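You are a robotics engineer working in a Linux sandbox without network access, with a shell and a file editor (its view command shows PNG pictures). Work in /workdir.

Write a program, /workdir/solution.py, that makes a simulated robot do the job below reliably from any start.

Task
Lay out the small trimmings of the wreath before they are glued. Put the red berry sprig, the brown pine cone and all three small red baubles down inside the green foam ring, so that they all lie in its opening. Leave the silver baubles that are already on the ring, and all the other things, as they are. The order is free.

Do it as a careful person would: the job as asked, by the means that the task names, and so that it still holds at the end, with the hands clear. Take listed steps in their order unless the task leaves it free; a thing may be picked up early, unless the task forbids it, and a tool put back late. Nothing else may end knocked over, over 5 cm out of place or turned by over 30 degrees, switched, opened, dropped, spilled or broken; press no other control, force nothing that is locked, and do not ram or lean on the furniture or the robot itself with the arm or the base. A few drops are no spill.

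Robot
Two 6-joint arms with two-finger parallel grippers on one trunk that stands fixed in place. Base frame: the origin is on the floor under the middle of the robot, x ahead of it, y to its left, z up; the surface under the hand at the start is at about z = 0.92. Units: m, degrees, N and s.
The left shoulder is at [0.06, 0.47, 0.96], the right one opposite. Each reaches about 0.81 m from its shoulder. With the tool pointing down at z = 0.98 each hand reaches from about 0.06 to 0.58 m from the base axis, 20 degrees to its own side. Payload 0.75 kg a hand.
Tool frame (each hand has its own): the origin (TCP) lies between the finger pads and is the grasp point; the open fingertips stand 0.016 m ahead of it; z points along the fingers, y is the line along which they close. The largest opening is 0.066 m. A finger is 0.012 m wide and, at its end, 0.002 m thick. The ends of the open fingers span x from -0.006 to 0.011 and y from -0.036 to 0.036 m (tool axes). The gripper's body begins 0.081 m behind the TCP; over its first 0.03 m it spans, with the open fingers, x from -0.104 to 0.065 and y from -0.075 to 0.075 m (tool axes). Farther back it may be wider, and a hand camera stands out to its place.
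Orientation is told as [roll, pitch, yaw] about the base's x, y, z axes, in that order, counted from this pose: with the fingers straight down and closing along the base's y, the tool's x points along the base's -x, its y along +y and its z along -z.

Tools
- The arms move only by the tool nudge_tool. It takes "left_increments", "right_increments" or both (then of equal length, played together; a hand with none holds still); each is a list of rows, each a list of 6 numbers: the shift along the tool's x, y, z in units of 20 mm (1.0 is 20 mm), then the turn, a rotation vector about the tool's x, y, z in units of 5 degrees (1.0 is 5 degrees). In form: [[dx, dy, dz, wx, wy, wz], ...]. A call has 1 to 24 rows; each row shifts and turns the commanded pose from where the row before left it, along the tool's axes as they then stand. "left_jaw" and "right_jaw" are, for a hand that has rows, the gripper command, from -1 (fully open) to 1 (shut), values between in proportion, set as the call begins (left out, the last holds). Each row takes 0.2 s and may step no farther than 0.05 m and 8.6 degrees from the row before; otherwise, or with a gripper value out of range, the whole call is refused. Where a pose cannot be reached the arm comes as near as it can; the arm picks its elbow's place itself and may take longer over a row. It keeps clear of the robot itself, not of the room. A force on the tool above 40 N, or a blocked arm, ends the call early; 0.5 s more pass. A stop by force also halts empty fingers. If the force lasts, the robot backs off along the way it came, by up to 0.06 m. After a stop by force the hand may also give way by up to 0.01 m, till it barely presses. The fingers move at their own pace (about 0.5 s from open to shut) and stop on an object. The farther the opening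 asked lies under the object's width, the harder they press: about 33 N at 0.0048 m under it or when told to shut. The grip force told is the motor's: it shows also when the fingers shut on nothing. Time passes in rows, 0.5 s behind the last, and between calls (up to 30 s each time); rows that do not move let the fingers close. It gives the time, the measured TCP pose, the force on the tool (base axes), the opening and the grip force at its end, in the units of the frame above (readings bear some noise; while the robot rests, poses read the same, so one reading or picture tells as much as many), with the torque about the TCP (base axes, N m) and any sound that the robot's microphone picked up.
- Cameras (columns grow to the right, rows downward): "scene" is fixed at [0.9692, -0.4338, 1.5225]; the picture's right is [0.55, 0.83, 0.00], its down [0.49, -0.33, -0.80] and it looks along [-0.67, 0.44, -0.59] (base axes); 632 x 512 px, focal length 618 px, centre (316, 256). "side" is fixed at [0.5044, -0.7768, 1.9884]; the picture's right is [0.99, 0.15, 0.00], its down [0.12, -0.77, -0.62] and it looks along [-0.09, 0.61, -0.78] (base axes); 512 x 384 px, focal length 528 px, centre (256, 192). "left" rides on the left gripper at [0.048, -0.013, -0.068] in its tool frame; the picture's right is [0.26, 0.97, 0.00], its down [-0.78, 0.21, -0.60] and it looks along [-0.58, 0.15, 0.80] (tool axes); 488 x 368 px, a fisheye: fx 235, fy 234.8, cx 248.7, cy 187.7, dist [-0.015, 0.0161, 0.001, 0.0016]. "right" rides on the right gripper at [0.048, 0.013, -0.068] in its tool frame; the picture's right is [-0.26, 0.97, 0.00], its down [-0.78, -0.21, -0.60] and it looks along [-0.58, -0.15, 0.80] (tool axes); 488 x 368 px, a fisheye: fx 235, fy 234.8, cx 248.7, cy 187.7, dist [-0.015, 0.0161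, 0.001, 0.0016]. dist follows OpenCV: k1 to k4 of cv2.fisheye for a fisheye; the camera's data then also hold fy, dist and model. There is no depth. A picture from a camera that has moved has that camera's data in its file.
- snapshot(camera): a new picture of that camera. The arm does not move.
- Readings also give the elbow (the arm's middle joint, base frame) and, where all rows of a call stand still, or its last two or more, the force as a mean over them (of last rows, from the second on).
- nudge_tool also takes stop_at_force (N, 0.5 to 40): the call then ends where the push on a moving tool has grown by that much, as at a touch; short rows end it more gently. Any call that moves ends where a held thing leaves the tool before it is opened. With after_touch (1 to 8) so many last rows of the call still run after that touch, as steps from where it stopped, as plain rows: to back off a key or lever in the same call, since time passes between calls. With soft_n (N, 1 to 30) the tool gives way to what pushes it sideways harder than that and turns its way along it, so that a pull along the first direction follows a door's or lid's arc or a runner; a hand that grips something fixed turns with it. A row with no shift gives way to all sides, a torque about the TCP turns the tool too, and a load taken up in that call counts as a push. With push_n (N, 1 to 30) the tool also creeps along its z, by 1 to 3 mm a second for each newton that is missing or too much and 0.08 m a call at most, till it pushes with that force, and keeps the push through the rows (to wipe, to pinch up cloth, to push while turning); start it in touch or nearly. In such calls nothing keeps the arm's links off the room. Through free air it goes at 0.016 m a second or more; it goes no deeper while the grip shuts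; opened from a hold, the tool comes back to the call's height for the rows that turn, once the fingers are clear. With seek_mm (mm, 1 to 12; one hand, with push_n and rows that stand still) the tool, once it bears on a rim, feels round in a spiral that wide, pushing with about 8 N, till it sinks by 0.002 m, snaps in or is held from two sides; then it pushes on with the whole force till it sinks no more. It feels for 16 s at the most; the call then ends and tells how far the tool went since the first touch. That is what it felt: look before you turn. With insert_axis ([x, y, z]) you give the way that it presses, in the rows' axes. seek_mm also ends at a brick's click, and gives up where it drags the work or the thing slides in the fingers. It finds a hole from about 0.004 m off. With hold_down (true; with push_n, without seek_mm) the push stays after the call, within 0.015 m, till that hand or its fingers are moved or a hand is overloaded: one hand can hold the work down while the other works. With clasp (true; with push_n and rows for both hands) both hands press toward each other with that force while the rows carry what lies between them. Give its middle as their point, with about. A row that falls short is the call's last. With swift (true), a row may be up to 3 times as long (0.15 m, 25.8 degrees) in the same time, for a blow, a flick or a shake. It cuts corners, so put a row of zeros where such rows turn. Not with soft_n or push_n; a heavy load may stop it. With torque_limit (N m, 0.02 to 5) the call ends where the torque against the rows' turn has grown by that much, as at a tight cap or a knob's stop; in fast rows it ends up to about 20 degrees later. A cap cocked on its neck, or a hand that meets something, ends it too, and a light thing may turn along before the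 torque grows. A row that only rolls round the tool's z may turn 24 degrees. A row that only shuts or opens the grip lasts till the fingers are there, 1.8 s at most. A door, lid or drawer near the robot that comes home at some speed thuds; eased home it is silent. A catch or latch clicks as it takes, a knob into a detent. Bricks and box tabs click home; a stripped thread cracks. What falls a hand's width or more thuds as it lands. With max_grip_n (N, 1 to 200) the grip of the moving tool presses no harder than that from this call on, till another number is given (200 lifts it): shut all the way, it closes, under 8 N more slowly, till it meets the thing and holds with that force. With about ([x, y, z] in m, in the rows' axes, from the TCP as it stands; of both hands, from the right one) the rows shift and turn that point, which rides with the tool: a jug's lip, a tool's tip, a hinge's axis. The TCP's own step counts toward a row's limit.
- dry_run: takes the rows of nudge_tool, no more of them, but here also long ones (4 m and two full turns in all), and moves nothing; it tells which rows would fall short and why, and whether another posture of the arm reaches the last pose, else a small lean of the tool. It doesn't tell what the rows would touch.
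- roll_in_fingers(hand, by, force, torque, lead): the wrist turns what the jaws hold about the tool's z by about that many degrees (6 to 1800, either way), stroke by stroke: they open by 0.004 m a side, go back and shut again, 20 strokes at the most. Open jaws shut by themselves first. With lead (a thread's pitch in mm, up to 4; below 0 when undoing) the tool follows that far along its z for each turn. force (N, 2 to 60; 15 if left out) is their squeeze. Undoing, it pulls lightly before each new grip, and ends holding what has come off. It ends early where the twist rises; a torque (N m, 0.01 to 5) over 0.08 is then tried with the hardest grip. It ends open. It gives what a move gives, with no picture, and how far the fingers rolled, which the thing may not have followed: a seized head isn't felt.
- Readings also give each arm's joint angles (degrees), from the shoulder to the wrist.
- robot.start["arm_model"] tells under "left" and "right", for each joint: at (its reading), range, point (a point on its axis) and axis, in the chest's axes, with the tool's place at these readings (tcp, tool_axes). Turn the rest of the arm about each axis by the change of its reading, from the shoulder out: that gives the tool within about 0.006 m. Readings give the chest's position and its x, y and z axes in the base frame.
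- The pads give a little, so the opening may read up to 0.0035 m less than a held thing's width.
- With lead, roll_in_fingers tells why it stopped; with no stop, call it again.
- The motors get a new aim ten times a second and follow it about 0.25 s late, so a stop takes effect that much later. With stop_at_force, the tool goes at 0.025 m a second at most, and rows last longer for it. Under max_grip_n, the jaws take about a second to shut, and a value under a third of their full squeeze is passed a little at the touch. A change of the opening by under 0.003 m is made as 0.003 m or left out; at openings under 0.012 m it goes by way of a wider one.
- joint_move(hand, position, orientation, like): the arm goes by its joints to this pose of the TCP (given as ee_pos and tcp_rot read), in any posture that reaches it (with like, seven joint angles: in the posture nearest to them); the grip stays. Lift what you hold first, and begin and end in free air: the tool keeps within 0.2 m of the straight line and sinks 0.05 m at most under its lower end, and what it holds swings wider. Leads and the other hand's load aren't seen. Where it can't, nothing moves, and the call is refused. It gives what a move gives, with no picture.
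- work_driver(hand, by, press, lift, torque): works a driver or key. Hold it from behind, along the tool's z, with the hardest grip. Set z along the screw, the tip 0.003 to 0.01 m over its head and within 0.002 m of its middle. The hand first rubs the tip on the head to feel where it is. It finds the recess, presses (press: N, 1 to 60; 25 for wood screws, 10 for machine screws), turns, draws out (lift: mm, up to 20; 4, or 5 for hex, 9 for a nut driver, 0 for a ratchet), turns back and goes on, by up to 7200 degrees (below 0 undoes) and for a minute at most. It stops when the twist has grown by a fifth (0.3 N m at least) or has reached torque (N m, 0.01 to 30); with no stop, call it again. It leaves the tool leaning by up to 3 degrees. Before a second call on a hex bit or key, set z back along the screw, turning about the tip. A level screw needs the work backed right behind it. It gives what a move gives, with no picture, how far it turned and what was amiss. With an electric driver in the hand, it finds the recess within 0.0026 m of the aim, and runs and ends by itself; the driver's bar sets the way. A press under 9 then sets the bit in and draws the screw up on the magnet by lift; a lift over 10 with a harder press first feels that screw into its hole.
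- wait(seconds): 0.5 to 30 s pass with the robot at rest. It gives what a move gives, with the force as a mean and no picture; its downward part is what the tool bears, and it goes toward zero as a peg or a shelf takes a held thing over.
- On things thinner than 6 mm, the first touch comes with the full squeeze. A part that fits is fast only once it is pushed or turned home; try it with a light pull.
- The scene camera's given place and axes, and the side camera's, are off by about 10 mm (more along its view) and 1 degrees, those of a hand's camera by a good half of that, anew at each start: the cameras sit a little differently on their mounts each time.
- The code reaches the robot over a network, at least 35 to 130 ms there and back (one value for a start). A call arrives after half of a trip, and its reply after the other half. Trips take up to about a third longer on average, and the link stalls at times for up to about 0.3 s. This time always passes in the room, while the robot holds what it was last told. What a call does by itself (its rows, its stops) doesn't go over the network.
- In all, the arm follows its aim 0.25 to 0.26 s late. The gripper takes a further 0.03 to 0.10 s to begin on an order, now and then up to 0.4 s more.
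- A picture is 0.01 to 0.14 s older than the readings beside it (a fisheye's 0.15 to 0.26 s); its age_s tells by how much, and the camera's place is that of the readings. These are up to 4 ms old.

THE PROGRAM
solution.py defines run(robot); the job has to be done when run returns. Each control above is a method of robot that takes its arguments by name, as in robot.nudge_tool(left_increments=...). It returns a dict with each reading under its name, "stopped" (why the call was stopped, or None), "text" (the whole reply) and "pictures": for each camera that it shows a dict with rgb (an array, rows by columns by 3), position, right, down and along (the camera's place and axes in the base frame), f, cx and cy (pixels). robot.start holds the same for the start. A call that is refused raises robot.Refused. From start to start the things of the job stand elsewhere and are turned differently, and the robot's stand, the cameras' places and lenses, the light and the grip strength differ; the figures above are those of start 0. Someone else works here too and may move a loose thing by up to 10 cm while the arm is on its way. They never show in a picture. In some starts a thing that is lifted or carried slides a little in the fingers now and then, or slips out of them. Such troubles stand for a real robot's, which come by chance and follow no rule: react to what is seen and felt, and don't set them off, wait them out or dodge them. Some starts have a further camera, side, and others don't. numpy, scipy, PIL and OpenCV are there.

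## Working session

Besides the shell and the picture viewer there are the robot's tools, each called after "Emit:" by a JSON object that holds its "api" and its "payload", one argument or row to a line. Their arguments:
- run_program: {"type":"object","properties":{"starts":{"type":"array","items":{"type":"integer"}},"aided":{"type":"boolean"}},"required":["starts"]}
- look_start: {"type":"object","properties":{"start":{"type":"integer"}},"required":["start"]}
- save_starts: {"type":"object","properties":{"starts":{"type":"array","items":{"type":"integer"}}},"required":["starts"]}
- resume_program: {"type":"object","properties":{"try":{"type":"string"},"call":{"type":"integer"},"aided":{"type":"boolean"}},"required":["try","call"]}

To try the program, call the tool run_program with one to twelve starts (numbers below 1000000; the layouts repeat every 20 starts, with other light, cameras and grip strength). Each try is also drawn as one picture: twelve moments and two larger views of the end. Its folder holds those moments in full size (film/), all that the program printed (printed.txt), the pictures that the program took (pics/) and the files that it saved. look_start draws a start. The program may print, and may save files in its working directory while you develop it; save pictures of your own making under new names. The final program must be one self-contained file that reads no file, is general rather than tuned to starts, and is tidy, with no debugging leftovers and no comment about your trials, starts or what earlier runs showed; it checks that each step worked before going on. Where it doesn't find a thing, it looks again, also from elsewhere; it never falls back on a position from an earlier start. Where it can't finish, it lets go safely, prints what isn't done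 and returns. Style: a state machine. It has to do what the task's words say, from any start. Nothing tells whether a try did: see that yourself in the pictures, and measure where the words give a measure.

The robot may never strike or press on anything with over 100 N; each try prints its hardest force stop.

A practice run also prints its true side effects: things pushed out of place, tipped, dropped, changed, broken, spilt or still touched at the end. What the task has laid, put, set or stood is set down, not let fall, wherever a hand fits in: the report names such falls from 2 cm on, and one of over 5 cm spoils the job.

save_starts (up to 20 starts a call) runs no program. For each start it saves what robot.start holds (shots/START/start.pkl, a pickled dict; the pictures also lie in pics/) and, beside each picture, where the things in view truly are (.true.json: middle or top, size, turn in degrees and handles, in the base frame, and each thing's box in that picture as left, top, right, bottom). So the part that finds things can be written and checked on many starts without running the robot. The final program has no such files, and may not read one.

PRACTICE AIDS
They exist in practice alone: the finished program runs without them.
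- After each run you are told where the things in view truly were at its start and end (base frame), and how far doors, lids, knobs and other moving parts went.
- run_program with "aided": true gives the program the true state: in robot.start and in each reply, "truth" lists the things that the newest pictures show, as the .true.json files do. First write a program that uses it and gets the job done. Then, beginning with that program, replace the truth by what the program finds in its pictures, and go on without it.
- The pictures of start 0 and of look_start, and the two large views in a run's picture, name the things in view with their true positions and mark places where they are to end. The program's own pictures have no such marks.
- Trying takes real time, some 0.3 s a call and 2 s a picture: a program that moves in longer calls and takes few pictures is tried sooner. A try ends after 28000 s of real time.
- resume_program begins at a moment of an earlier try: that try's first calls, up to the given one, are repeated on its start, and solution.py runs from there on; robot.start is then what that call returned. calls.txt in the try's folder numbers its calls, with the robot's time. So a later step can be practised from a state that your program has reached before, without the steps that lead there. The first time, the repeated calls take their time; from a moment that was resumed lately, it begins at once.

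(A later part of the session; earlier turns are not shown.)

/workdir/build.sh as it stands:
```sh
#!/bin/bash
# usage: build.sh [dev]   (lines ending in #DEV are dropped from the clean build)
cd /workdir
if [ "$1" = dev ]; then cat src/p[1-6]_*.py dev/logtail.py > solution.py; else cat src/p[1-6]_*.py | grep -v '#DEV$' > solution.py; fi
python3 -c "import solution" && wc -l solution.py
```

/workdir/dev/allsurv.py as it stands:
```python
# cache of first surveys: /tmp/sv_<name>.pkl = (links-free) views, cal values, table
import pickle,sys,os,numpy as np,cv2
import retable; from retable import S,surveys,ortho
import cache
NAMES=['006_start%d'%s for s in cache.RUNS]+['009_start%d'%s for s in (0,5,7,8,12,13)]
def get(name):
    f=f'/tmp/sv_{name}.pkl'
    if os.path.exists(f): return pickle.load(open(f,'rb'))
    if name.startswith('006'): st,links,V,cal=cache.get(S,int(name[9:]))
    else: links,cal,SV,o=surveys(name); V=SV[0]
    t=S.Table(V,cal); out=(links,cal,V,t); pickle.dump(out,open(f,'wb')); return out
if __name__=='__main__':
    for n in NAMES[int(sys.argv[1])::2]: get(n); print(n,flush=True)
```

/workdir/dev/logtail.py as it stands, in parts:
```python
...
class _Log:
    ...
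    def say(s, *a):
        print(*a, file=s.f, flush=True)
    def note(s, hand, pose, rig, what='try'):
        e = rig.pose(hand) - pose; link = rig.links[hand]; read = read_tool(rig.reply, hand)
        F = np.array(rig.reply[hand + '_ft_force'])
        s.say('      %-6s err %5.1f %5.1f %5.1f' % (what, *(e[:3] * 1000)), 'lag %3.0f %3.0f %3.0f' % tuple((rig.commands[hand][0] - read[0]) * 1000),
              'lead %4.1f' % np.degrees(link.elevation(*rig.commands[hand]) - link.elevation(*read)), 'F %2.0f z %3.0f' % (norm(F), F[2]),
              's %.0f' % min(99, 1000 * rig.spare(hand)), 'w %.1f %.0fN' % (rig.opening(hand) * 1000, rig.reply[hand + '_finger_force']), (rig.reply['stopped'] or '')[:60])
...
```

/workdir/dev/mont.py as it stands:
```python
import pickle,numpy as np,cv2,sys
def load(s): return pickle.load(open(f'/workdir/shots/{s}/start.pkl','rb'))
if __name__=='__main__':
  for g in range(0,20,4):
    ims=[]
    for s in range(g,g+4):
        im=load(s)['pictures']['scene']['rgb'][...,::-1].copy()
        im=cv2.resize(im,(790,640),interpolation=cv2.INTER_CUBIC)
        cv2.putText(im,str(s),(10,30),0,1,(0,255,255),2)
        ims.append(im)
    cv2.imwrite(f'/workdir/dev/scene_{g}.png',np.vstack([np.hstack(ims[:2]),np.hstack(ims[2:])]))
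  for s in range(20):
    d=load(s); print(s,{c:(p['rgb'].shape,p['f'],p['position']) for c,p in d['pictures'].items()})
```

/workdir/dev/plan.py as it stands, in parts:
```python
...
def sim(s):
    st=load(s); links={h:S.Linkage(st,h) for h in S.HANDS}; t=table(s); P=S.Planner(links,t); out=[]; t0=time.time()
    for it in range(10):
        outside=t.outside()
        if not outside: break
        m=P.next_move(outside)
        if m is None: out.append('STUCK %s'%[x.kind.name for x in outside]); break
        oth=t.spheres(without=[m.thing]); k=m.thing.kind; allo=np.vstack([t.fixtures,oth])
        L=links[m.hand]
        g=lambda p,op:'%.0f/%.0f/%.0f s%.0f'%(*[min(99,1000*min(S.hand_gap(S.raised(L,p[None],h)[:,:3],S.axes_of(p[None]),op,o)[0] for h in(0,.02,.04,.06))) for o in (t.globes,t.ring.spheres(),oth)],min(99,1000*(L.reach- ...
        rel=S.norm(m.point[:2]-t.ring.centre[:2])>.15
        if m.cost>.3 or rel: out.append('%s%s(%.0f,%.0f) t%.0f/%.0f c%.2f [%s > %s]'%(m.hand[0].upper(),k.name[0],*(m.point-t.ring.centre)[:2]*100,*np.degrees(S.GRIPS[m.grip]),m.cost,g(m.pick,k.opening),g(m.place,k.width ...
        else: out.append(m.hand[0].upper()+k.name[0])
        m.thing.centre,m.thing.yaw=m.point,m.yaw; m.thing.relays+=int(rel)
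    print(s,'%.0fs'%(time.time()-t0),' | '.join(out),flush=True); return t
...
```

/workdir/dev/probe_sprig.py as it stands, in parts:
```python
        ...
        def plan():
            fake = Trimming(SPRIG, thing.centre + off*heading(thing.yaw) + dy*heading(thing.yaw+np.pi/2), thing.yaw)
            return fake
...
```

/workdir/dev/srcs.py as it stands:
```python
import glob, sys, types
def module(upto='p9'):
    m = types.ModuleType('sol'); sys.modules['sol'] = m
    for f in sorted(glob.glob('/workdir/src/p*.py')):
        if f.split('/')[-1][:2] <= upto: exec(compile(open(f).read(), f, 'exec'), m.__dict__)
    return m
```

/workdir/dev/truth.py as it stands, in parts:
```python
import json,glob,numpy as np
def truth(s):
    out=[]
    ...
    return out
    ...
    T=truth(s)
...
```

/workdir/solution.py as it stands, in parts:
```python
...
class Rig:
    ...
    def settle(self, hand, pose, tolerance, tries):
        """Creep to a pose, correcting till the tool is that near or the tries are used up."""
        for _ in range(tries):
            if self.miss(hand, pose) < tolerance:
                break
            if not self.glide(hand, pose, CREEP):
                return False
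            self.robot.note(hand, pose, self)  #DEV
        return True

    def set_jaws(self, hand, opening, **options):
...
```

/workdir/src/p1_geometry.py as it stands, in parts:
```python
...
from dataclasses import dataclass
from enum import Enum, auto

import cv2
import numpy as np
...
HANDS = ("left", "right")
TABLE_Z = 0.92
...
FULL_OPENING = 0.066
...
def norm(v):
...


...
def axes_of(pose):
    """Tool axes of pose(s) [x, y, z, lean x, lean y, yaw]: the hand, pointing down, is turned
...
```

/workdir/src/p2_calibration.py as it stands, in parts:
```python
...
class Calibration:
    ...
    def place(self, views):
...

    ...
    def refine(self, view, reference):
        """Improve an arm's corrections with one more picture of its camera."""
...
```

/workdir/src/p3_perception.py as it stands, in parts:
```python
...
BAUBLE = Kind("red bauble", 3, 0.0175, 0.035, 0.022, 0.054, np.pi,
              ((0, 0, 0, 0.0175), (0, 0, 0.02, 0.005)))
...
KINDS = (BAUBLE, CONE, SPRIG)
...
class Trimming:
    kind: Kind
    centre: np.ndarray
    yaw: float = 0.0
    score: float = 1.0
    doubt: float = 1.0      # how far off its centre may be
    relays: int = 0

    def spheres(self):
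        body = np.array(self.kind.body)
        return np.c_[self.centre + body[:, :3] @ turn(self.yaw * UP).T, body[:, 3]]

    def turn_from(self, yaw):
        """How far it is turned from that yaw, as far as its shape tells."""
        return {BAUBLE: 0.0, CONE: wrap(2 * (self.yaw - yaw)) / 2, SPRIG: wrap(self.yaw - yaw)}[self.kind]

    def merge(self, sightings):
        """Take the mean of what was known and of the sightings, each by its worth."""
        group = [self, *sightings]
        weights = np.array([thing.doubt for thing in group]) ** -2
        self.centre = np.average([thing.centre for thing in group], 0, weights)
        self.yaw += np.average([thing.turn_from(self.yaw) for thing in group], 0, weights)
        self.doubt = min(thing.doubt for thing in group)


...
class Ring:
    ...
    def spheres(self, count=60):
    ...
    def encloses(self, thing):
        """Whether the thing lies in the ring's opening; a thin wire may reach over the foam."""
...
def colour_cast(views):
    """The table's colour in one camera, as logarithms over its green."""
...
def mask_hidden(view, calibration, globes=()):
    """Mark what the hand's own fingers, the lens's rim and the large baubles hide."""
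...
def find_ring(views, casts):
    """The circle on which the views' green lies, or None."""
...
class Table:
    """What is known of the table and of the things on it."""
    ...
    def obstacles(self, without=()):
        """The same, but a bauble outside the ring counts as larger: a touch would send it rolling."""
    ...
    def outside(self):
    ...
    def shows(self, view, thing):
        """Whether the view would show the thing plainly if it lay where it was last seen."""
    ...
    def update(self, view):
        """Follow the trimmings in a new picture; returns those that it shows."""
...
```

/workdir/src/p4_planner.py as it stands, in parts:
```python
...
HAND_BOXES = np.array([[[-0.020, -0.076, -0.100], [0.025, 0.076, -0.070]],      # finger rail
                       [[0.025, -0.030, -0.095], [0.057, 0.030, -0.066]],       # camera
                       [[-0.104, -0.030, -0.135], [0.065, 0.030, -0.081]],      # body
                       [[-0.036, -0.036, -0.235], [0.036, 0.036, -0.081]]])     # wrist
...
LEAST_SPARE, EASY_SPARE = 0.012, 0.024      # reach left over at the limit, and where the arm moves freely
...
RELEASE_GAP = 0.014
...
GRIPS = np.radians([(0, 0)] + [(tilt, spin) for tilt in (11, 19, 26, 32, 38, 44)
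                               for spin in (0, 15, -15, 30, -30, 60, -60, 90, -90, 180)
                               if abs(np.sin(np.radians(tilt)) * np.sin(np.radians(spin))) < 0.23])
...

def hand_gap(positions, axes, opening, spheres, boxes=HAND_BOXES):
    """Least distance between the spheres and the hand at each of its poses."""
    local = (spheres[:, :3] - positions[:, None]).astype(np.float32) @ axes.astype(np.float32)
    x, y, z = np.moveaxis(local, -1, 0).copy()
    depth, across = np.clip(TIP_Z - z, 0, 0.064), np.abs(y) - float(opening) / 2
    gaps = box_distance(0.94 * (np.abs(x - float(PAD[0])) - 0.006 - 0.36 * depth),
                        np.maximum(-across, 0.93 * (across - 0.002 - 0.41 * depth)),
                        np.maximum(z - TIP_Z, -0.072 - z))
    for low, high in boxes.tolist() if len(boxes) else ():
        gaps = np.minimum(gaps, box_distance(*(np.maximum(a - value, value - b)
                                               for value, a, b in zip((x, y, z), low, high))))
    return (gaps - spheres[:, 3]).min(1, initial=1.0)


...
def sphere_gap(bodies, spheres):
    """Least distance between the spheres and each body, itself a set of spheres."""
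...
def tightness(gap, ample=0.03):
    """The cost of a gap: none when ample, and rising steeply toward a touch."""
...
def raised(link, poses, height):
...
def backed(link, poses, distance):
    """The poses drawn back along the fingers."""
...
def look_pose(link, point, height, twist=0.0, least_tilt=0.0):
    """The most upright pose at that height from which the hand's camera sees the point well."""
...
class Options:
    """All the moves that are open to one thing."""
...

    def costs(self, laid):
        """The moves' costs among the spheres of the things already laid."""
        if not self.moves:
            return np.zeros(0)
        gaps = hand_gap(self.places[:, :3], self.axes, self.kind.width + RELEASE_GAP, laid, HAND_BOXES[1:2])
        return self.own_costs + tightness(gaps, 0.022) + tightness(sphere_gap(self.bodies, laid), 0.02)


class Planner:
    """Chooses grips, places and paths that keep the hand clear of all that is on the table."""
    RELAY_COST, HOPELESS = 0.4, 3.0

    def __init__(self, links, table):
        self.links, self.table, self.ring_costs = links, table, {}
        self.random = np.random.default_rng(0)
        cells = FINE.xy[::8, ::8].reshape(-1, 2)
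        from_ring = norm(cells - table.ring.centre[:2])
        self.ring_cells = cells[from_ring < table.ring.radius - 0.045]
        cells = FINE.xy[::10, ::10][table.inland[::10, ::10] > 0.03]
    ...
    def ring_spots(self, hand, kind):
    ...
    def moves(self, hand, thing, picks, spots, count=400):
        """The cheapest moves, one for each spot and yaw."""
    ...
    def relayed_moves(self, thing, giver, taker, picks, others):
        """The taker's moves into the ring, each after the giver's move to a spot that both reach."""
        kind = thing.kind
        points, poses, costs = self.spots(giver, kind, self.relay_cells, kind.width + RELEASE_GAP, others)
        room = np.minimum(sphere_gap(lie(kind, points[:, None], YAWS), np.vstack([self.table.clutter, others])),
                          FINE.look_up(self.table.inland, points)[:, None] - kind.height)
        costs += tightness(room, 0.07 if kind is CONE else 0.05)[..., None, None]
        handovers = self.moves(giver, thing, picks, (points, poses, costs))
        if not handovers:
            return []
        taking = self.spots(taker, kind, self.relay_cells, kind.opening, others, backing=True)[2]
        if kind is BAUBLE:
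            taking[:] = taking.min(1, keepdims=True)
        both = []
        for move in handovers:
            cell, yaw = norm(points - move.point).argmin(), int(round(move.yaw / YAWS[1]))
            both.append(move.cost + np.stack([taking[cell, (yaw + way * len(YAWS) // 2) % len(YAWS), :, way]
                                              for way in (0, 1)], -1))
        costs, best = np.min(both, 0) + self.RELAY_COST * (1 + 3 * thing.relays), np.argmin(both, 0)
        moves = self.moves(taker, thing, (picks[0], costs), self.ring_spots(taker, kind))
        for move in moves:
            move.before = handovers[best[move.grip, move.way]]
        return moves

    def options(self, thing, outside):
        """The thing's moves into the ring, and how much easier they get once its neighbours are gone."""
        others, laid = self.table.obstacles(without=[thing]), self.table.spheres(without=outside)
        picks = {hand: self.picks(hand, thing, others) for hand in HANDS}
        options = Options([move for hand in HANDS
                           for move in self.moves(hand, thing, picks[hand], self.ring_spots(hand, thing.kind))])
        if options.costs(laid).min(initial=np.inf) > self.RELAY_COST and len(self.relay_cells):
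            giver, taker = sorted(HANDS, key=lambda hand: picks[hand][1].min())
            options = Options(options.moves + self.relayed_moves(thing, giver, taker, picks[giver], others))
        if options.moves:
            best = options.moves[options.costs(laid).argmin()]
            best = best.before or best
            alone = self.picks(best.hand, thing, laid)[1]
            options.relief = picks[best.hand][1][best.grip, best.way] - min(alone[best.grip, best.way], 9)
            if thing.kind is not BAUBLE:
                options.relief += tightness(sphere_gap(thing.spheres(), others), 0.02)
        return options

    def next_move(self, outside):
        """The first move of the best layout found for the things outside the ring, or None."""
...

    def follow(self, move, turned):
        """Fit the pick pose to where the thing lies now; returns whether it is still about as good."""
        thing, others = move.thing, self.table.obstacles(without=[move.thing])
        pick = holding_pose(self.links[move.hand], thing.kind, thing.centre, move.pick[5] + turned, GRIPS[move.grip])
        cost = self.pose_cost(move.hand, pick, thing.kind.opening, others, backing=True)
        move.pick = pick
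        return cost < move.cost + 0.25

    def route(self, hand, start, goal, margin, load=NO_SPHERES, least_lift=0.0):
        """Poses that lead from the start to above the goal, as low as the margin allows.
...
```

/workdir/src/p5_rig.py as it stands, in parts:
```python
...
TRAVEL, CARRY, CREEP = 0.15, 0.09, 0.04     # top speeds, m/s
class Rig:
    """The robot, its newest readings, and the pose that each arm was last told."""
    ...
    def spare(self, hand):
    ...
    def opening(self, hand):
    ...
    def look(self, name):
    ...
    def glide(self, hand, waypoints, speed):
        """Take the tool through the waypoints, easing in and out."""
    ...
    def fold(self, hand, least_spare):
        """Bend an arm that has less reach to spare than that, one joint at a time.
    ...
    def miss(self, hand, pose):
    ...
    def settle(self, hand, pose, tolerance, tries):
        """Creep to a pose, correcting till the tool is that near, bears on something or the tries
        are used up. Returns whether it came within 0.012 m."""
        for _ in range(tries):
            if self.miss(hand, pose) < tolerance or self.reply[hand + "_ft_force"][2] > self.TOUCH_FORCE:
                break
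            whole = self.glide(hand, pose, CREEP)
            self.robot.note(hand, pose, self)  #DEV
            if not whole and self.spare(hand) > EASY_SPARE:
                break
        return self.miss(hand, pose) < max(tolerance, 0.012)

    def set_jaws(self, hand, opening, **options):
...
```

```bash
cd /workdir && cat > dev/ed.py <<'EOF'
def edit(p, pairs):
    p='/workdir/'+p; s=open(p).read()
    for a,b in pairs:
        assert s.count(a)==1,(p,a,s.count(a))
        s=s.replace(a,b)
    open(p,'w').write(s)
def between(p,a,b,new):
    p='/workdir/'+p; s=open(p).read(); i=s.index(a); j=s.index(b,i) if b else len(s); open(p,'w').write(s[:i]+new+s[j:])
EOF
cd dev && python3 - <<'EOF'
from ed import *
edit('src/p5_rig.py',[('''            if self.miss(hand, pose) < tolerance or self.reply[hand + "_ft_force"][2] > self.TOUCH_FORCE:
                break
            whole = self.glide(hand, pose, CREEP)
            self.robot.note(hand, pose, self)  #DEV
            if not whole and self.spare(hand) > EASY_SPARE:
                break
''','''            if self.miss(hand, pose) < tolerance:
                break
            blocked = not self.glide(hand, pose, CREEP) and self.spare(hand) > EASY_SPARE
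            self.robot.note(hand, pose, self)  #DEV
            if blocked or self.reply[hand + "_ft_force"][2] > self.TOUCH_FORCE:
                break
''')])
EOF
cat > /workdir/src/p6_job.py <<'EOF'


# ---------------------------------------------------------------------------- the job

class State(Enum):
    SURVEY = auto()
    CHOOSE = auto()
    APPROACH = auto()
    GRASP = auto()
    LIFT = auto()
    CARRY = auto()
    SET_DOWN = auto()
    RELEASE = auto()
    HITCH = auto()
    RECOVER = auto()
    FINISH = auto()


class Job:
    """The state machine: each state is a method that returns the next state."""
    MOST_SURVEYS, MOST_IDLE_SURVEYS, MOST_MOVES, MOST_HITCHES = 20, 6, 40, 4
    GRIP_FORCE, LIFT_HEIGHT = 12, 0.036
    # Where each hand looks: offset from the ring (y to its own side), height, twist, least tilt.
    LOOKS = (((-0.06, 0.28), 1.14, 0.0, 0), ((0.0, 0.25), 1.13, -1.1, 0),
             ((0.12, 0.26), 1.13, 0.6, 24), ((0.0, 0.04), 1.17, 0.0, 0))

    def __init__(self, robot):
        self.rig = Rig(robot)
        self.table = self.planner = self.reference = None
        self.move = self.load = None
        self.surveys = self.idle_surveys = self.moves = self.hitches = 0
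        self.fresh = False          # whether nothing has been done since the last survey
        self.taking_back = False    # whether the thing in the hand is on its way back to where it lay
        self.laid = []              # the trimmings as they were set down
        self.slipped = set()        # the kinds of which one has slipped out of the fingers
        self.random = np.random.default_rng(0)

    def run(self):
        state = State.SURVEY
        while state is not State.FINISH:
            self.rig.robot.tag = state.name  #DEV
            self.rig.robot.say('%.0f' % self.rig.reply['time_s'], state.name)  #DEV
            state = getattr(self, state.name.lower())()
        self.finish()

    # ---- helpers

    def travel(self, hand, goal):
        """Take the empty hand to a pose, over all that is known to be in the way."""
        for least_spare in (0.02, 0.04, 0.06):
            self.rig.fold(hand, least_spare)
            path = [] if self.planner is None else self.planner.route(hand, self.rig.pose(hand), goal, 0.045)
            if self.rig.glide(hand, [*path, goal], TRAVEL):
                return True
        return False

    def park(self, but=None):
        """Take the hands clear of the table; returns whether they got there."""
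        poses = {hand: np.array([0.22, 0.40 * link.side, 1.17, 0, 0, 0]) for hand, link in self.rig.links.items()}
        return all([self.rig.miss(hand, pose) < 0.05 or self.travel(hand, pose)
                    for hand, pose in poses.items() if hand != but])

    def withdraw(self, hand):
        """Raise the hand from what is between its fingers, then open them fully."""
        rig = self.rig
        path = raised(rig.links[hand], rig.pose(hand), np.linspace(0.02, 0.08, 4))
        for _ in range(3):
            if rig.glide(hand, path[path[:, 2] >= min(rig.pose(hand)[2], path[-1, 2])], CARRY):
                break
        rig.set_jaws(hand, FULL_OPENING)

    def look_closely(self, hand):
        """Take a picture with the hand's camera; returns the trimmings that it shows."""
        view = self.rig.look(hand)
        mask_hidden(view, self.rig.calibration, self.table.globes)
        self.rig.calibration.refine(view, self.reference)
        return self.table.update(view)

    def ring_moved(self):
        return self.table.ring_moved(self.rig.look(self.reference.name))

    def holding(self):
        kind = self.move.thing.kind
        return kind.least_width < self.rig.opening(self.move.hand) < kind.opening - 0.003

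    def fallen(self):
        """The trimmings that lie inside the ring without having been set down there."""
        return [thing for thing in self.table.things if thing.kind in self.slipped and self.table.ring.encloses(thing)
                and not any(laid.kind is thing.kind and norm(laid.centre - thing.centre) < 0.02 for laid in self.laid)]

    # ---- states

    def survey(self):
        """Look at the table from all sides, calibrate once, and map what is on it."""
        if self.surveys == self.MOST_SURVEYS or self.idle_surveys == self.MOST_IDLE_SURVEYS:
            return State.FINISH
        rig, spread = self.rig, 0.04 * bool(self.idle_surveys)
        self.surveys += 1
        self.idle_surveys += 1
        self.park()
        views = [rig.look(name) for name in rig.fixed_cameras]
        ring = find_ring(views, {view.name: colour_cast([view]) for view in views})
        middle = np.r_[(0.5, 0.0) if ring is None else ring.centre[:2], TABLE_Z]
        for hand, link in rig.links.items():
            if not self.park(but=hand):
                return State.SURVEY
            for (x, y), height, twist, tilt in self.LOOKS:
                point = middle + np.r_[[x, y * link.side] + self.random.uniform(-spread, spread, 2), 0]
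                self.travel(hand, look_pose(link, point, height, twist * link.side, tilt))
                views.append(rig.look(hand))
        if not rig.calibration.fitted:
            rig.calibration.survey(views)
        table = Table(views, rig.calibration) if rig.calibration.fitted else None
        if table is None or table.ring is None:
            return State.SURVEY
        self.table, self.planner, self.reference, self.fresh = table, Planner(rig.links, table), views[0], True
        rig.robot.say('   ', [(t.kind.name[0], *t.centre[:2].round(3).tolist(), round(np.degrees(t.yaw))) for t in table.things], table.ring.centre[:2].round(3), len(table.globes))  #DEV
        return State.CHOOSE

    def choose(self):
        """Pick the next move; only a new survey may say that none is left."""
        pending = self.table.outside() + self.fallen()
        all_found = len(self.table.things) == sum(kind.count for kind in KINDS)
        if all_found and self.fresh and not pending or self.moves == self.MOST_MOVES:
            return State.FINISH
        if not pending or not (all_found or self.fresh):
            return State.SURVEY
        self.moves += 1
        self.move, self.hitches, self.taking_back = self.planner.next_move(pending), 0, False
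        m = self.move; m and self.rig.robot.say('   ', m.hand, m.thing.kind.name, m.thing.centre[:2].round(3), '->', m.point[:2].round(3), 'grip', np.degrees(GRIPS[m.grip]), 'cost %.2f' % m.cost)  #DEV
        return State.SURVEY if self.move is None else State.APPROACH

    def approach(self):
        """Come near the thing in two steps, and find it again at each."""
        rig, move, thing = self.rig, self.move, self.move.thing
        hand, link = move.hand, self.rig.links[move.hand]
        self.fresh = False
        if not self.park(but=hand) or not self.travel(hand, backed(link, move.pick, 0.11)) or self.ring_moved():
            return State.RECOVER
        for distance in (0.11, 0.05):
            centre, yaw = thing.centre, thing.yaw
            if not rig.settle(hand, backed(link, move.pick, distance), 0.03, 1) or thing not in self.look_closely(hand):
                rig.robot.say('    not seen')  #DEV
                return State.RECOVER
            turned = thing.turn_from(yaw)
            rig.robot.say('      seen', np.round((thing.centre - centre)[:2] * 1000, 1), round(np.degrees(turned)))  #DEV
            if norm(thing.centre - centre) > 0.02 or abs(turned) > 0.4 or not self.planner.follow(move, turned):
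                rig.glide(hand, backed(link, rig.pose(hand), 0.11 - distance), CARRY)
                return State.CHOOSE
        return State.GRASP

    def grasp(self):
        """Lower the open fingers round the thing and shut them."""
        rig, move = self.rig, self.move
        hand, link = move.hand, self.rig.links[move.hand]
        rig.set_jaws(hand, move.thing.kind.opening)
        for distance, tolerance, tries in ((0.035, 0.003, 2), (0.012, 0.002, 1), (0.0, 0.002, 3)):
            if not rig.settle(hand, backed(link, move.pick, distance), tolerance, tries):
                return State.RECOVER
        rig.set_jaws(hand, 0.0, max_grip_n=self.GRIP_FORCE)
        rig.robot.note(hand, move.pick, rig, 'shut')  #DEV
        if not self.holding():
            return State.RECOVER
        move.pick, spheres = rig.pose(hand), move.thing.spheres()
        move.place[2] = move.pick[2] + 0.001
        self.load = np.c_[(spheres[:, :3] - move.pick[:3]) @ axes_of(move.pick), spheres[:, 3]]
        self.table.things.remove(move.thing)
        return State.LIFT

    def lift(self):
        """Raise the thing clear of the table; it goes back if the ring is no longer where it was."""
        rig, move = self.rig, self.move
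        start = rig.pose(move.hand)
        heights = np.linspace(0, max(move.pick[2] + self.LIFT_HEIGHT - start[2], 0), 5)[1:]
        if not rig.glide(move.hand, raised(rig.links[move.hand], start, heights), CARRY) or not self.holding():
            return State.HITCH
        rig.robot.note(move.hand, raised(rig.links[move.hand], start, heights[-1]), rig, 'lift')  #DEV
        if not self.taking_back and self.ring_moved():
            move.place, self.taking_back = move.pick, True
        return State.CARRY

    def carry(self):
        """Take the thing, low over the table, to above its place."""
        rig, move = self.rig, self.move
        rig.fold(move.hand, 0.035 if self.hitches else 0.017)
        start = rig.pose(move.hand)
        start[2] = move.pick[2]
        path = self.planner.route(move.hand, start, move.place, 0.02, self.load, self.LIFT_HEIGHT)
        rig.robot.say('      path z', np.round((path[::2, 2] - start[2]) * 1000), 'len %.2f' % norm(np.diff(path[:, :2], axis=0)).sum())  #DEV
        if not self.holding() or not rig.glide(move.hand, path, CARRY) or not self.holding():
            return State.HITCH
        rig.robot.note(move.hand, path[-1], rig, 'carry')  #DEV
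        return State.SET_DOWN

    def set_down(self):
        """Lower the thing to the height at which it was taken."""
        rig, move = self.rig, self.move
        hand, link = move.hand, self.rig.links[move.hand]
        above = rig.pose(hand)[2] - move.place[2]
        if above > 0.05 and not rig.glide(hand, raised(link, move.place, np.linspace(above, 0.035, 5)[1:]), CARRY):
            return State.HITCH
        for height, tolerance, tries in ((0.035, 0.006, 1), (0.012, 0.003, 2), (0.0, 0.002, 3)):
            if not self.holding() or not rig.settle(hand, raised(link, move.place, height), tolerance, tries):
                return State.HITCH
        return State.RELEASE if self.holding() else State.HITCH

    def release(self):
        """Let go, rise, and see where the thing lies."""
        rig, move, thing = self.rig, self.move, self.move.thing
        hand, link = move.hand, self.rig.links[move.hand]
        rig.set_jaws(hand, rig.opening(hand) + RELEASE_GAP)
        rig.robot.note(hand, move.place, rig, 'open')  #DEV
        self.withdraw(hand)
        if self.taking_back:
            return State.SURVEY
        thing.centre, thing.yaw, thing.doubt = move.point, move.yaw, 1.0
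        thing.relays += not self.table.ring.encloses(thing)
        self.table.things.append(thing)
        self.laid.append(thing)
        self.idle_surveys = 0
        self.travel(hand, look_pose(link, move.point, 1.13))
        seen = self.look_closely(hand)
        rig.robot.say('      placed', thing in seen, np.round((thing.centre - move.point)[:2] * 1000), round(np.degrees(thing.turn_from(move.yaw))), len(self.table.things))  #DEV
        return State.CHOOSE if thing in seen else State.SURVEY

    def hitch(self):
        """After a stop on the way, try once more, then return the thing to where it lay."""
        self.rig.robot.note(self.move.hand, self.move.place, self.rig, 'hitch')  #DEV
        self.hitches += 1
        if not self.holding() or self.hitches > self.MOST_HITCHES:
            self.slipped.add(self.move.thing.kind)
            return State.RECOVER
        if self.hitches > 1:
            self.move.place, self.taking_back = self.move.pick, True
        return State.LIFT

    def recover(self):
        """Open the hand, draw it up and look again."""
        rig, hand, kind = self.rig, self.move.hand, self.move.thing.kind
        rig.set_jaws(hand, max(rig.opening(hand), kind.width + RELEASE_GAP))
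        self.withdraw(hand)
        return State.SURVEY

    def finish(self):
        """Take the hands clear and say how the job stands."""
        self.park()
        things = [] if self.table is None else self.table.things
        inside = [thing.kind for thing in things if self.table.ring.encloses(thing)]
        missing = [f"{kind.count - inside.count(kind)} x {kind.name}"
                   for kind in KINDS if inside.count(kind) < kind.count]
        if missing:
            print("Not done; not seen inside the ring:", ", ".join(missing))
        else:
            print("Done: all five trimmings lie inside the ring.")
        for kind in self.slipped:
            print(f"A {kind.name} slipped out of the fingers on the way.")


def run(robot):
    Job(robot).run()
EOF
cd /workdir && ./build.sh dev && cd dev && sed -i "s/^if 'SP' in.*//" plan.py && (python3 plan.py 5 7 13 18 0 > /tmp/p1.txt & python3 plan.py 6 10 12 14 17 2 > /tmp/p2.txt; wait); cat /tmp/p1.txt /tmp/p2.txt
```

```text
1626 solution.py
5 21s Rr(-3,-26) t11/180 c0.02 [34/86/53 s50 > 75/53/59 s36] | Rp(-13,-32) t11/180 c0.37 [32/99/48 s99 > 74/99/49 s99] | Lr | Lr | Lb | Lr | Lp
7 7s Rr(9,-3) t44/0 c0.65 [52/74/37 s95 > 13/10/80 s12] | Rp(3,-8) t38/15 c1.66 [69/25/53 s65 > 12/6/26 s26] | Rr(-14,-21) t0/0 c0.24 [31/50/99 s99 > 28/44/99 s99] | Lr(-1,0) t44/0 c0.49 [20/35/99 s13 > 24/26/33 s99] | Lr | Lb
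13 19s Rp(6,-5) t38/-15 c0.83 [37/61/34 s99 > 11/8/99 s15] | Rr(-13,-29) t11/0 c0.17 [69/96/99 s38 > 62/99/35 s99] | Lr | Lb | Lr(2,8) t32/0 c0.31 [21/39/20 s32 > 25/23/20 s99] | Lr(-2,5) t38/15 c0.63 [51/51/99 s15 > 15/14/8 s99]
18 8s Lr | Rp(6,-5) t38/-15 c0.99 [54/31/31 s99 > 10/10/26 s15] | Rr(-14,-21) t0/0 c0.24 [31/50/99 s99 > 28/44/99 s99] | Rr(1,-11) t26/0 c1.37 [32/99/99 s99 > 6/4/16 s22] | Lr(-6,0) t44/0 c0.54 [20/35/99 s13 > 22/20/21 s93] | Lb
0 6s Lb | Rr(9,0) t44/0 c0.39 [70/57/47 s99 > 23/21/24 s13] | Lr | Rp(6,-7) t26/0 c0.76 [44/78/21 s99 > 12/8/36 s24] | Rr(-9,3) t32/-15 c0.94 [35/85/99 s99 > 9/6/32 s28]
6 8s Lr(-7,1) t44/0 c0.51 [21/34/83 s14 > 22/20/67 s99] | Rp(8,-2) t38/-15 c0.48 [36/92/29 s99 > 20/17/71 s24] | Rr(4,-9) t19/15 c0.39 [49/90/99 s99 > 16/14/27 s17] | Lr | Lb
10 6s Rp(7,0) t44/0 c0.41 [49/58/27 s99 > 19/25/99 s21] | Rr(3,-9) t26/180 c0.44 [28/33/55 s99 > 16/14/7 s14] | Rr(0,8) t44/0 c0.66 [52/30/86 s99 > 13/24/46 s12] | Lr | Lb
12 6s Rr(7,0) t44/0 c0.38 [70/57/99 s99 > 18/25/99 s22] | Lb | Lr | Rp(6,-6) t26/0 c0.41 [83/41/30 s99 > 15/16/21 s16] | Rr(-9,3) t32/-15 c0.96 [37/95/99 s99 > 9/6/32 s28]
14 5s Rr(-4,9) t38/0 c0.49 [65/52/99 s99 > 13/10/74 s25] | Rp(7,-5) t32/0 c0.51 [46/51/28 s76 > 15/11/99 s16] | Rr(-10,3) t26/180 c0.61 [60/49/99 s36 > 12/9/36 s16] | Lr(1,7) t32/0 c0.50 [99/17/16 s99 > 17/19/14 s20] | Lb
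17 4s Rr(-4,9) t38/0 c0.58 [23/61/35 s25 > 13/10/74 s25] | Rp(7,-5) t32/0 c0.51 [62/25/81 s74 > 15/11/99 s16] | Rr(-10,3) t26/180 c0.60 [28/33/99 s95 > 12/9/36 s16] | Lr(1,7) t32/0 c0.50 [99/17/16 s99 > 17/19/14 s20] | Lb
2 6s Rr | Lr | Rr | Lb | Rp(9,-4) t26/15 c0.47 [30/87/99 s99 > 22/12/16 s20]
```

```bash
cd /workdir/dev && python3 - <<'EOF'
from ed import *
between('src/p4_planner.py','    def options(self','    def follow(','''    def options(self, thing, pending):
        """The thing's moves into the ring, and how much easier they get once its neighbours are gone."""
        others, laid = self.table.obstacles(without=[thing]), self.table.spheres(without=[thing, *pending])
        picks = {hand: self.picks(hand, thing, others) for hand in HANDS}
        options = Options([move for hand in HANDS
                           for move in self.moves(hand, thing, picks[hand], self.ring_spots(hand, thing.kind))])
        if thing not in pending:
            return options
        if options.costs(laid).min(initial=np.inf) > self.EXTRA_COST and len(self.relay_cells):
            giver, taker = sorted(HANDS, key=lambda hand: picks[hand][1].min())
            options = Options(options.moves + self.relayed_moves(thing, giver, taker, picks[giver], others))
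        if options.moves:
            best = options.moves[options.costs(laid).argmin()]
            best = best.before or best
            alone = self.picks(best.hand, thing, laid)[1]
            options.relief = picks[best.hand][1][best.grip, best.way] - min(alone[best.grip, best.way], 9)
            if thing.kind is not BAUBLE:
                options.relief += tightness(sphere_gap(thing.spheres(), others), 0.02)
        return options

    def layout(self, leaders, jobs, laid):
        """The total cost and the first move of the best layout found; the leaders go before the jobs."""
        best_total, best_move = np.inf, None
        for _ in range(25 * len(jobs)):
            total, spheres, first = 0.0, laid, None
            for job in leaders + [jobs[index] for index in self.random.permutation(len(jobs))]:
                costs = job.costs(spheres) - (job.relief if first else 0)
                choice = (costs + job.places[:, :2] @ self.random.normal(0, 1.5, 2)).argmin()
                total += costs[choice] + costs[choice] ** 2 + (0 if first else 3 * job.relief)
                spheres, first = np.vstack([spheres, job.bodies[choice]]), first or job.moves[choice]
            if total < best_total and first.cost < self.HOPELESS:
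                best_total, best_move = total, first
        return best_total, best_move

    def next_move(self, pending):
        """The next move for the things still to be laid, or None; it may shift one that is in their way."""
        jobs = [options for options in (self.options(thing, pending) for thing in pending) if options.moves]
        best_total, best_move = self.layout([], jobs, self.table.spheres(without=pending))
        for thing in self.table.things:
            if thing not in pending and best_total > 2 * self.EXTRA_COST:
                shift = self.options(thing, pending)
                if shift.moves:
                    total, move = self.layout([shift], jobs, self.table.spheres(without=[thing, *pending]))
                    total += self.EXTRA_COST * (1 + thing.handled)
                    if total < best_total:
                        best_total, best_move = total, move
        return best_move and (best_move.before or best_move)

''')
edit('src/p4_planner.py',[('RELAY_COST, HOPELESS = 0.4, 3.0','EXTRA_COST, HOPELESS = 0.3, 3.0         # of handling a thing once more; of a move not worth trying'),
('self.RELAY_COST * (1 + 3 * thing.relays)','self.EXTRA_COST * (1.3 + 4 * thing.handled)')])
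edit('src/p3_perception.py',[('    relays: int = 0\n','    handled: int = 0        # how often it has been set down\n')])
edit('src/p6_job.py',[('thing.relays += not self.table.ring.encloses(thing)','thing.handled += 1')])
edit('dev/plan.py',[('m.thing.relays+=int(rel)','m.thing.handled+=1'),("else: out.append(m.hand[0].upper()+k.name[0])","else: out.append(m.hand[0].upper()+k.name[0]+('~' if m.thing not in outside else ''))")])
EOF
(python3 plan.py 5 7 13 18 0 > /tmp/p1.txt & python3 plan.py 6 10 12 14 17 2 > /tmp/p2.txt; wait); cat /tmp/p1.txt /tmp/p2.txt
```

```text
5 20s Rr(-3,-26) t11/180 c0.02 [34/86/53 s50 > 75/53/59 s36] | Rp(-13,-32) t11/180 c0.37 [32/99/48 s99 > 74/99/49 s99] | Lr | Lr | Lp | Lr | Lb
7 10s Rr(9,-3) t44/0 c0.65 [52/74/37 s95 > 13/10/80 s12] | Lr(1,9) t38/0 c0.49 [15/27/99 s23 > 26/22/76 s70] | Rp(7,-6) t38/15 c0.94 [69/25/53 s65 > 11/9/99 s13] | Rr(-14,-21) t0/0 c0.24 [31/50/99 s99 > 28/44/99 s99] | Lr(-7,0) t44/0 c0.62 [20/35/99 s13 > 19/15/16 s99] | Lr | Lb
13 20s Rp(6,-5) t38/-15 c0.83 [37/61/34 s99 > 11/8/99 s15] | Lp(8,-2) t19/-30 c0.39 [32/24/99 s17 > 28/32/99 s40] | Rr(3,-8) t32/15 c0.67 [55/88/99 s99 > 12/11/24 s19] | Lr | Lr | Lb
18 11s Rp(6,-5) t38/-15 c0.99 [54/31/31 s99 > 10/10/99 s15] | Rr(-14,-21) t0/0 c0.24 [31/50/99 s99 > 28/44/99 s99] | Lr(-1,0) t44/0 c0.49 [20/35/99 s13 > 24/26/42 s99] | Lr | Rr(-14,-21) t0/0 c0.26 [27/99/99 s59 > 28/44/99 s99] | Lr(3,6) t44/-15 c0.83 [22/38/99 s15 > 13/11/16 s99] | Lb
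0 8s Rr(7,0) t44/0 c0.38 [70/57/47 s99 > 18/25/99 s22] | Lb | Lr | Lr~ | Lr~ | Rr(-9,5) t26/-30 c1.02 [28/88/25 s99 > 11/9/29 s15] | Rp(6,-6) t26/0 c0.43 [56/73/99 s99 > 15/16/21 s16]
6 10s Rp(8,0) t44/0 c0.54 [28/81/24 s99 > 20/23/99 s23] | Lr(-1,0) t44/0 c0.44 [21/34/99 s14 > 25/27/28 s99] | Rr(4,-9) t19/15 c0.39 [49/90/99 s99 > 16/14/37 s17] | Lr | Lb
10 7s Rr(7,-4) t32/0 c0.36 [71/59/52 s99 > 16/18/83 s21] | Rp(-3,8) t38/15 c0.68 [65/41/51 s99 > 16/10/85 s15] | Rr(3,-9) t26/0 c0.45 [53/30/99 s94 > 16/14/20 s13] | Lr(-7,0) t19/15 c0.30 [99/19/18 s99 > 20/34/20 s29] | Lb(5,4) t32/180 c0.35 [99/75/99 s99 > 18/29/3 s24]
12 7s Rr(9,-3) t38/0 c0.36 [70/58/99 s99 > 17/16/84 s24] | Rr(3,-9) t26/180 c0.46 [44/54/25 s99 > 16/14/12 s14] | Rp(-3,8) t38/15 c0.67 [70/42/99 s99 > 16/10/85 s15] | Lb | Lr
14 5s Rr(-4,9) t38/0 c0.49 [65/52/99 s99 > 13/10/74 s25] | Rp(7,-5) t32/0 c0.51 [46/51/28 s76 > 15/11/99 s16] | Rr(-10,3) t26/180 c0.61 [60/49/99 s36 > 12/9/36 s16] | Lr(1,8) t32/0 c0.47 [99/17/16 s99 > 28/15/14 s18] | Lb
17 6s Rr(-4,9) t38/0 c0.58 [23/61/35 s25 > 13/10/74 s25] | Rp(7,-5) t32/0 c0.51 [62/25/81 s74 > 15/11/99 s16] | Rr(-10,3) t26/180 c0.60 [28/33/99 s95 > 12/9/36 s16] | Lr(1,8) t32/0 c0.47 [99/17/16 s99 > 28/15/14 s18] | Lb
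2 7s Rr | Lr | Lb | Rr | Rp(9,-4) t26/15 c0.47 [30/87/99 s99 > 22/12/16 s20]
```

```bash
cd /workdir/dev && python3 - <<'EOF'
from ed import *
edit('src/p4_planner.py',[('''def hand_gap(positions, axes, opening, spheres, boxes=HAND_BOXES):
    """Least distance between the spheres and the hand at each of its poses."""''','''def hand_gaps(positions, axes, opening, spheres, boxes):
    """Distance between the hand at each of its poses and each of the spheres."""'''),
('''    for low, high in boxes.tolist() if len(boxes) else ():''','''    for low, high in boxes.tolist():'''),
('''    return (gaps - spheres[:, 3]).min(1, initial=1.0)
''','''    return gaps - spheres[:, 3]


def hand_gap(positions, axes, opening, spheres, boxes=HAND_BOXES):
    return hand_gaps(positions, axes, opening, spheres, boxes).min(1, initial=1.0)
''')])
between('src/p4_planner.py','    def costs(self, laid):','class Planner:','''    def crowding(self, bodies, moves=slice(None)):
        """What bodies that are already laid add to the moves' costs: shape (moves, bodies)."""
        spheres = bodies.reshape(-1, 4)
        by_hand = hand_gaps(self.places[moves, :3], self.axes[moves], self.kind.width + RELEASE_GAP, spheres,
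                            HAND_BOXES[1:2])
        own = self.bodies[moves][:, :, None]
        by_body = (norm(own[..., :3] - spheres[:, :3]) - own[..., 3] - spheres[:, 3]).min(1)
        return sum(tightness(gaps.reshape(len(gaps), len(bodies), -1).min(2, initial=1.0), ample)
                   for gaps, ample in ((by_hand, 0.022), (by_body, 0.02)))

    def costs(self, laid):
        """The moves' costs among the spheres of the things already laid."""
        if not self.moves:
            return np.zeros(0)
        return self.own_costs + (self.crowding(laid[None])[:, 0] if len(laid) else 0)


''')
between('src/p4_planner.py','    def layout(','    def next_move(','''    def layout(self, leaders, jobs, laid):
        """The total cost and the first move of the best layout found; the leaders go before the jobs.

        For each of some orders, every job in turn takes its best move, given those of the others."""
        alone = {job: job.costs(laid) for job in leaders + jobs}
        best_total, best_move = np.inf, None

        @cache
        def crowding(job, other, choice, other_first):
            if other_first:
                return job.crowding(other.bodies[[choice]])[:, 0]
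            return other.crowding(job.bodies, [choice])[0]

        for _ in range(20 * len(jobs)):
            order, choices = leaders + [jobs[index] for index in self.random.permutation(len(jobs))], {}
            own = {job: alone[job] - (0 if job is order[0] else job.relief) for job in order}
            for scatter in (1.5, 0.0, 0.0):
                total = 3 * sum(job.relief for job in order[:1])
                for rank in self.random.permutation(len(order)):
                    job = order[rank]
                    shared = sum(crowding(job, other, choice, order.index(other) < rank)
                                 for other, choice in choices.items() if other is not job)
                    costs = own[job] + own[job] ** 2 + shared
                    choices[job] = (costs + shared + job.places[:, :2] @ self.random.normal(0, scatter, 2)).argmin()
                    total += costs[choices[job]]
            first = order[0].moves[choices[order[0]]]
            if total < best_total and first.cost < self.HOPELESS:
                best_total, best_move = total, first
        return best_total, best_move

''')
edit('src/p4_planner.py',[('total = 3 * sum(job.relief for job in order[:1])','total = 3 * order[0].relief')])
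edit('src/p1_geometry.py',[('from enum import Enum, auto\n','from enum import Enum, auto\nfrom functools import cache\n')])
EOF
python3 --version; (python3 plan.py 5 7 13 18 0 > /tmp/p1.txt & python3 plan.py 6 10 12 14 17 2 > /tmp/p2.txt; wait); cat /tmp/p1.txt /tmp/p2.txt
```

```text
Python 3.13.15
5 19s Rr(-3,-26) t11/180 c0.02 [34/86/53 s50 > 75/53/59 s36] | Lr | Lr | Rp(-10,-23) t11/15 c0.09 [28/99/99 s99 > 48/50/99 s99] | Lp | Lr | Lb
7 8s Rp(7,-3) t44/-15 c1.25 [72/29/48 s40 > 14/6/99 s17] | Rr(-14,-21) t0/0 c0.24 [31/50/99 s99 > 28/44/99 s99] | Lr(-1,0) t44/0 c0.49 [20/35/99 s13 > 24/26/42 s99] | Rr(4,-9) t26/30 c0.84 [68/87/99 s37 > 12/10/18 s14] | Lr | Lb
13 21s Rp(6,-2) t44/-15 c1.19 [30/59/27 s99 > 9/15/99 s17] | Lr | Rr(-12,-24) t11/0 c0.02 [69/96/99 s38 > 51/76/99 s99] | Lr(3,8) t32/0 c0.32 [22/34/99 s28 > 19/23/23 s99] | Lr | Lb
18 9s Rr(-14,-21) t0/0 c0.24 [31/50/59 s99 > 28/44/68 s99] | Rp(7,-3) t44/-15 c1.17 [47/29/31 s99 > 14/6/99 s17] | Lr(-1,0) t44/0 c0.49 [20/35/99 s13 > 24/26/42 s99] | Lr | Rr(4,-9) t26/30 c0.83 [33/99/99 s99 > 12/10/18 s14] | Lb
0 6s Rr(7,2) t44/0 c0.52 [70/57/47 s99 > 16/29/99 s14] | Lb | Lr | Rr(3,-10) t19/15 c0.64 [59/80/27 s99 > 15/9/79 s24] | Rp(6,-4) t32/-15 c0.42 [57/80/99 s99 > 17/16/14 s24]
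6 9s Lr(-1,0) t44/0 c0.44 [21/34/83 s14 > 25/27/75 s99] | Rp(8,-2) t38/-15 c0.48 [36/92/29 s99 > 20/17/26 s24] | Rr(4,-9) t19/15 c0.39 [49/90/99 s99 > 16/14/27 s17] | Lb | Lr
10 6s Rp(7,0) t44/0 c0.41 [49/58/27 s99 > 19/25/99 s21] | Rr(-3,8) t38/15 c0.62 [72/60/99 s99 > 15/12/75 s16] | Rr(4,-9) t26/15 c0.45 [54/28/99 s95 > 19/12/37 s23] | Lr | Lb(-1,-1) t26/0 c0.32 [56/29/80 s99 > 22/61/13 s13]
12 6s Rr(7,2) t44/0 c0.52 [70/57/99 s99 > 16/29/99 s14] | Lb | Lr | Rr(3,-9) t26/180 c0.46 [44/54/25 s99 > 16/14/12 s14] | Rp(9,-4) t32/15 c0.61 [80/42/99 s99 > 16/11/11 s13]
14 6s Rp(7,-5) t32/0 c0.51 [46/51/28 s76 > 15/11/99 s16] | Lr(-1,1) t44/0 c0.40 [99/16/14 s99 > 27/23/58 s33] | Lb(2,8) t32/0 c0.73 [99/75/99 s99 > 10/14/34 s24] | Rr(-5,8) t32/0 c0.51 [38/92/94 s99 > 12/12/18 s22] | Rr(-10,3) t26/180 c0.60 [28/33/99 s95 > 12/9/20 s16]
17 5s Rp(7,-5) t32/0 c0.51 [62/25/74 s74 > 15/11/99 s16] | Rr(-0,9) t44/0 c0.51 [25/58/99 s43 > 27/15/69 s13] | Lr(-2,1) t38/-15 c0.58 [34/12/58 s33 > 28/24/66 s25] | Rr(-10,3) t26/180 c0.60 [28/33/99 s95 > 12/9/47 s16] | Lr(-6,8) t19/15 c0.32 [99/19/18 s99 > 39/16/13 s26] | Lb(2,8) t32/0 c0.73 [99/75/99 s99 > 10/14/12 s24]
2 7s Rp | Rr(4,7) t44/0 c0.32 [64/51/99 s99 > 21/30/24 s21] | Rr | Lr | Lb
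```

```bash
cd /workdir && ./build.sh dev
```

```text
1670 solution.py
```

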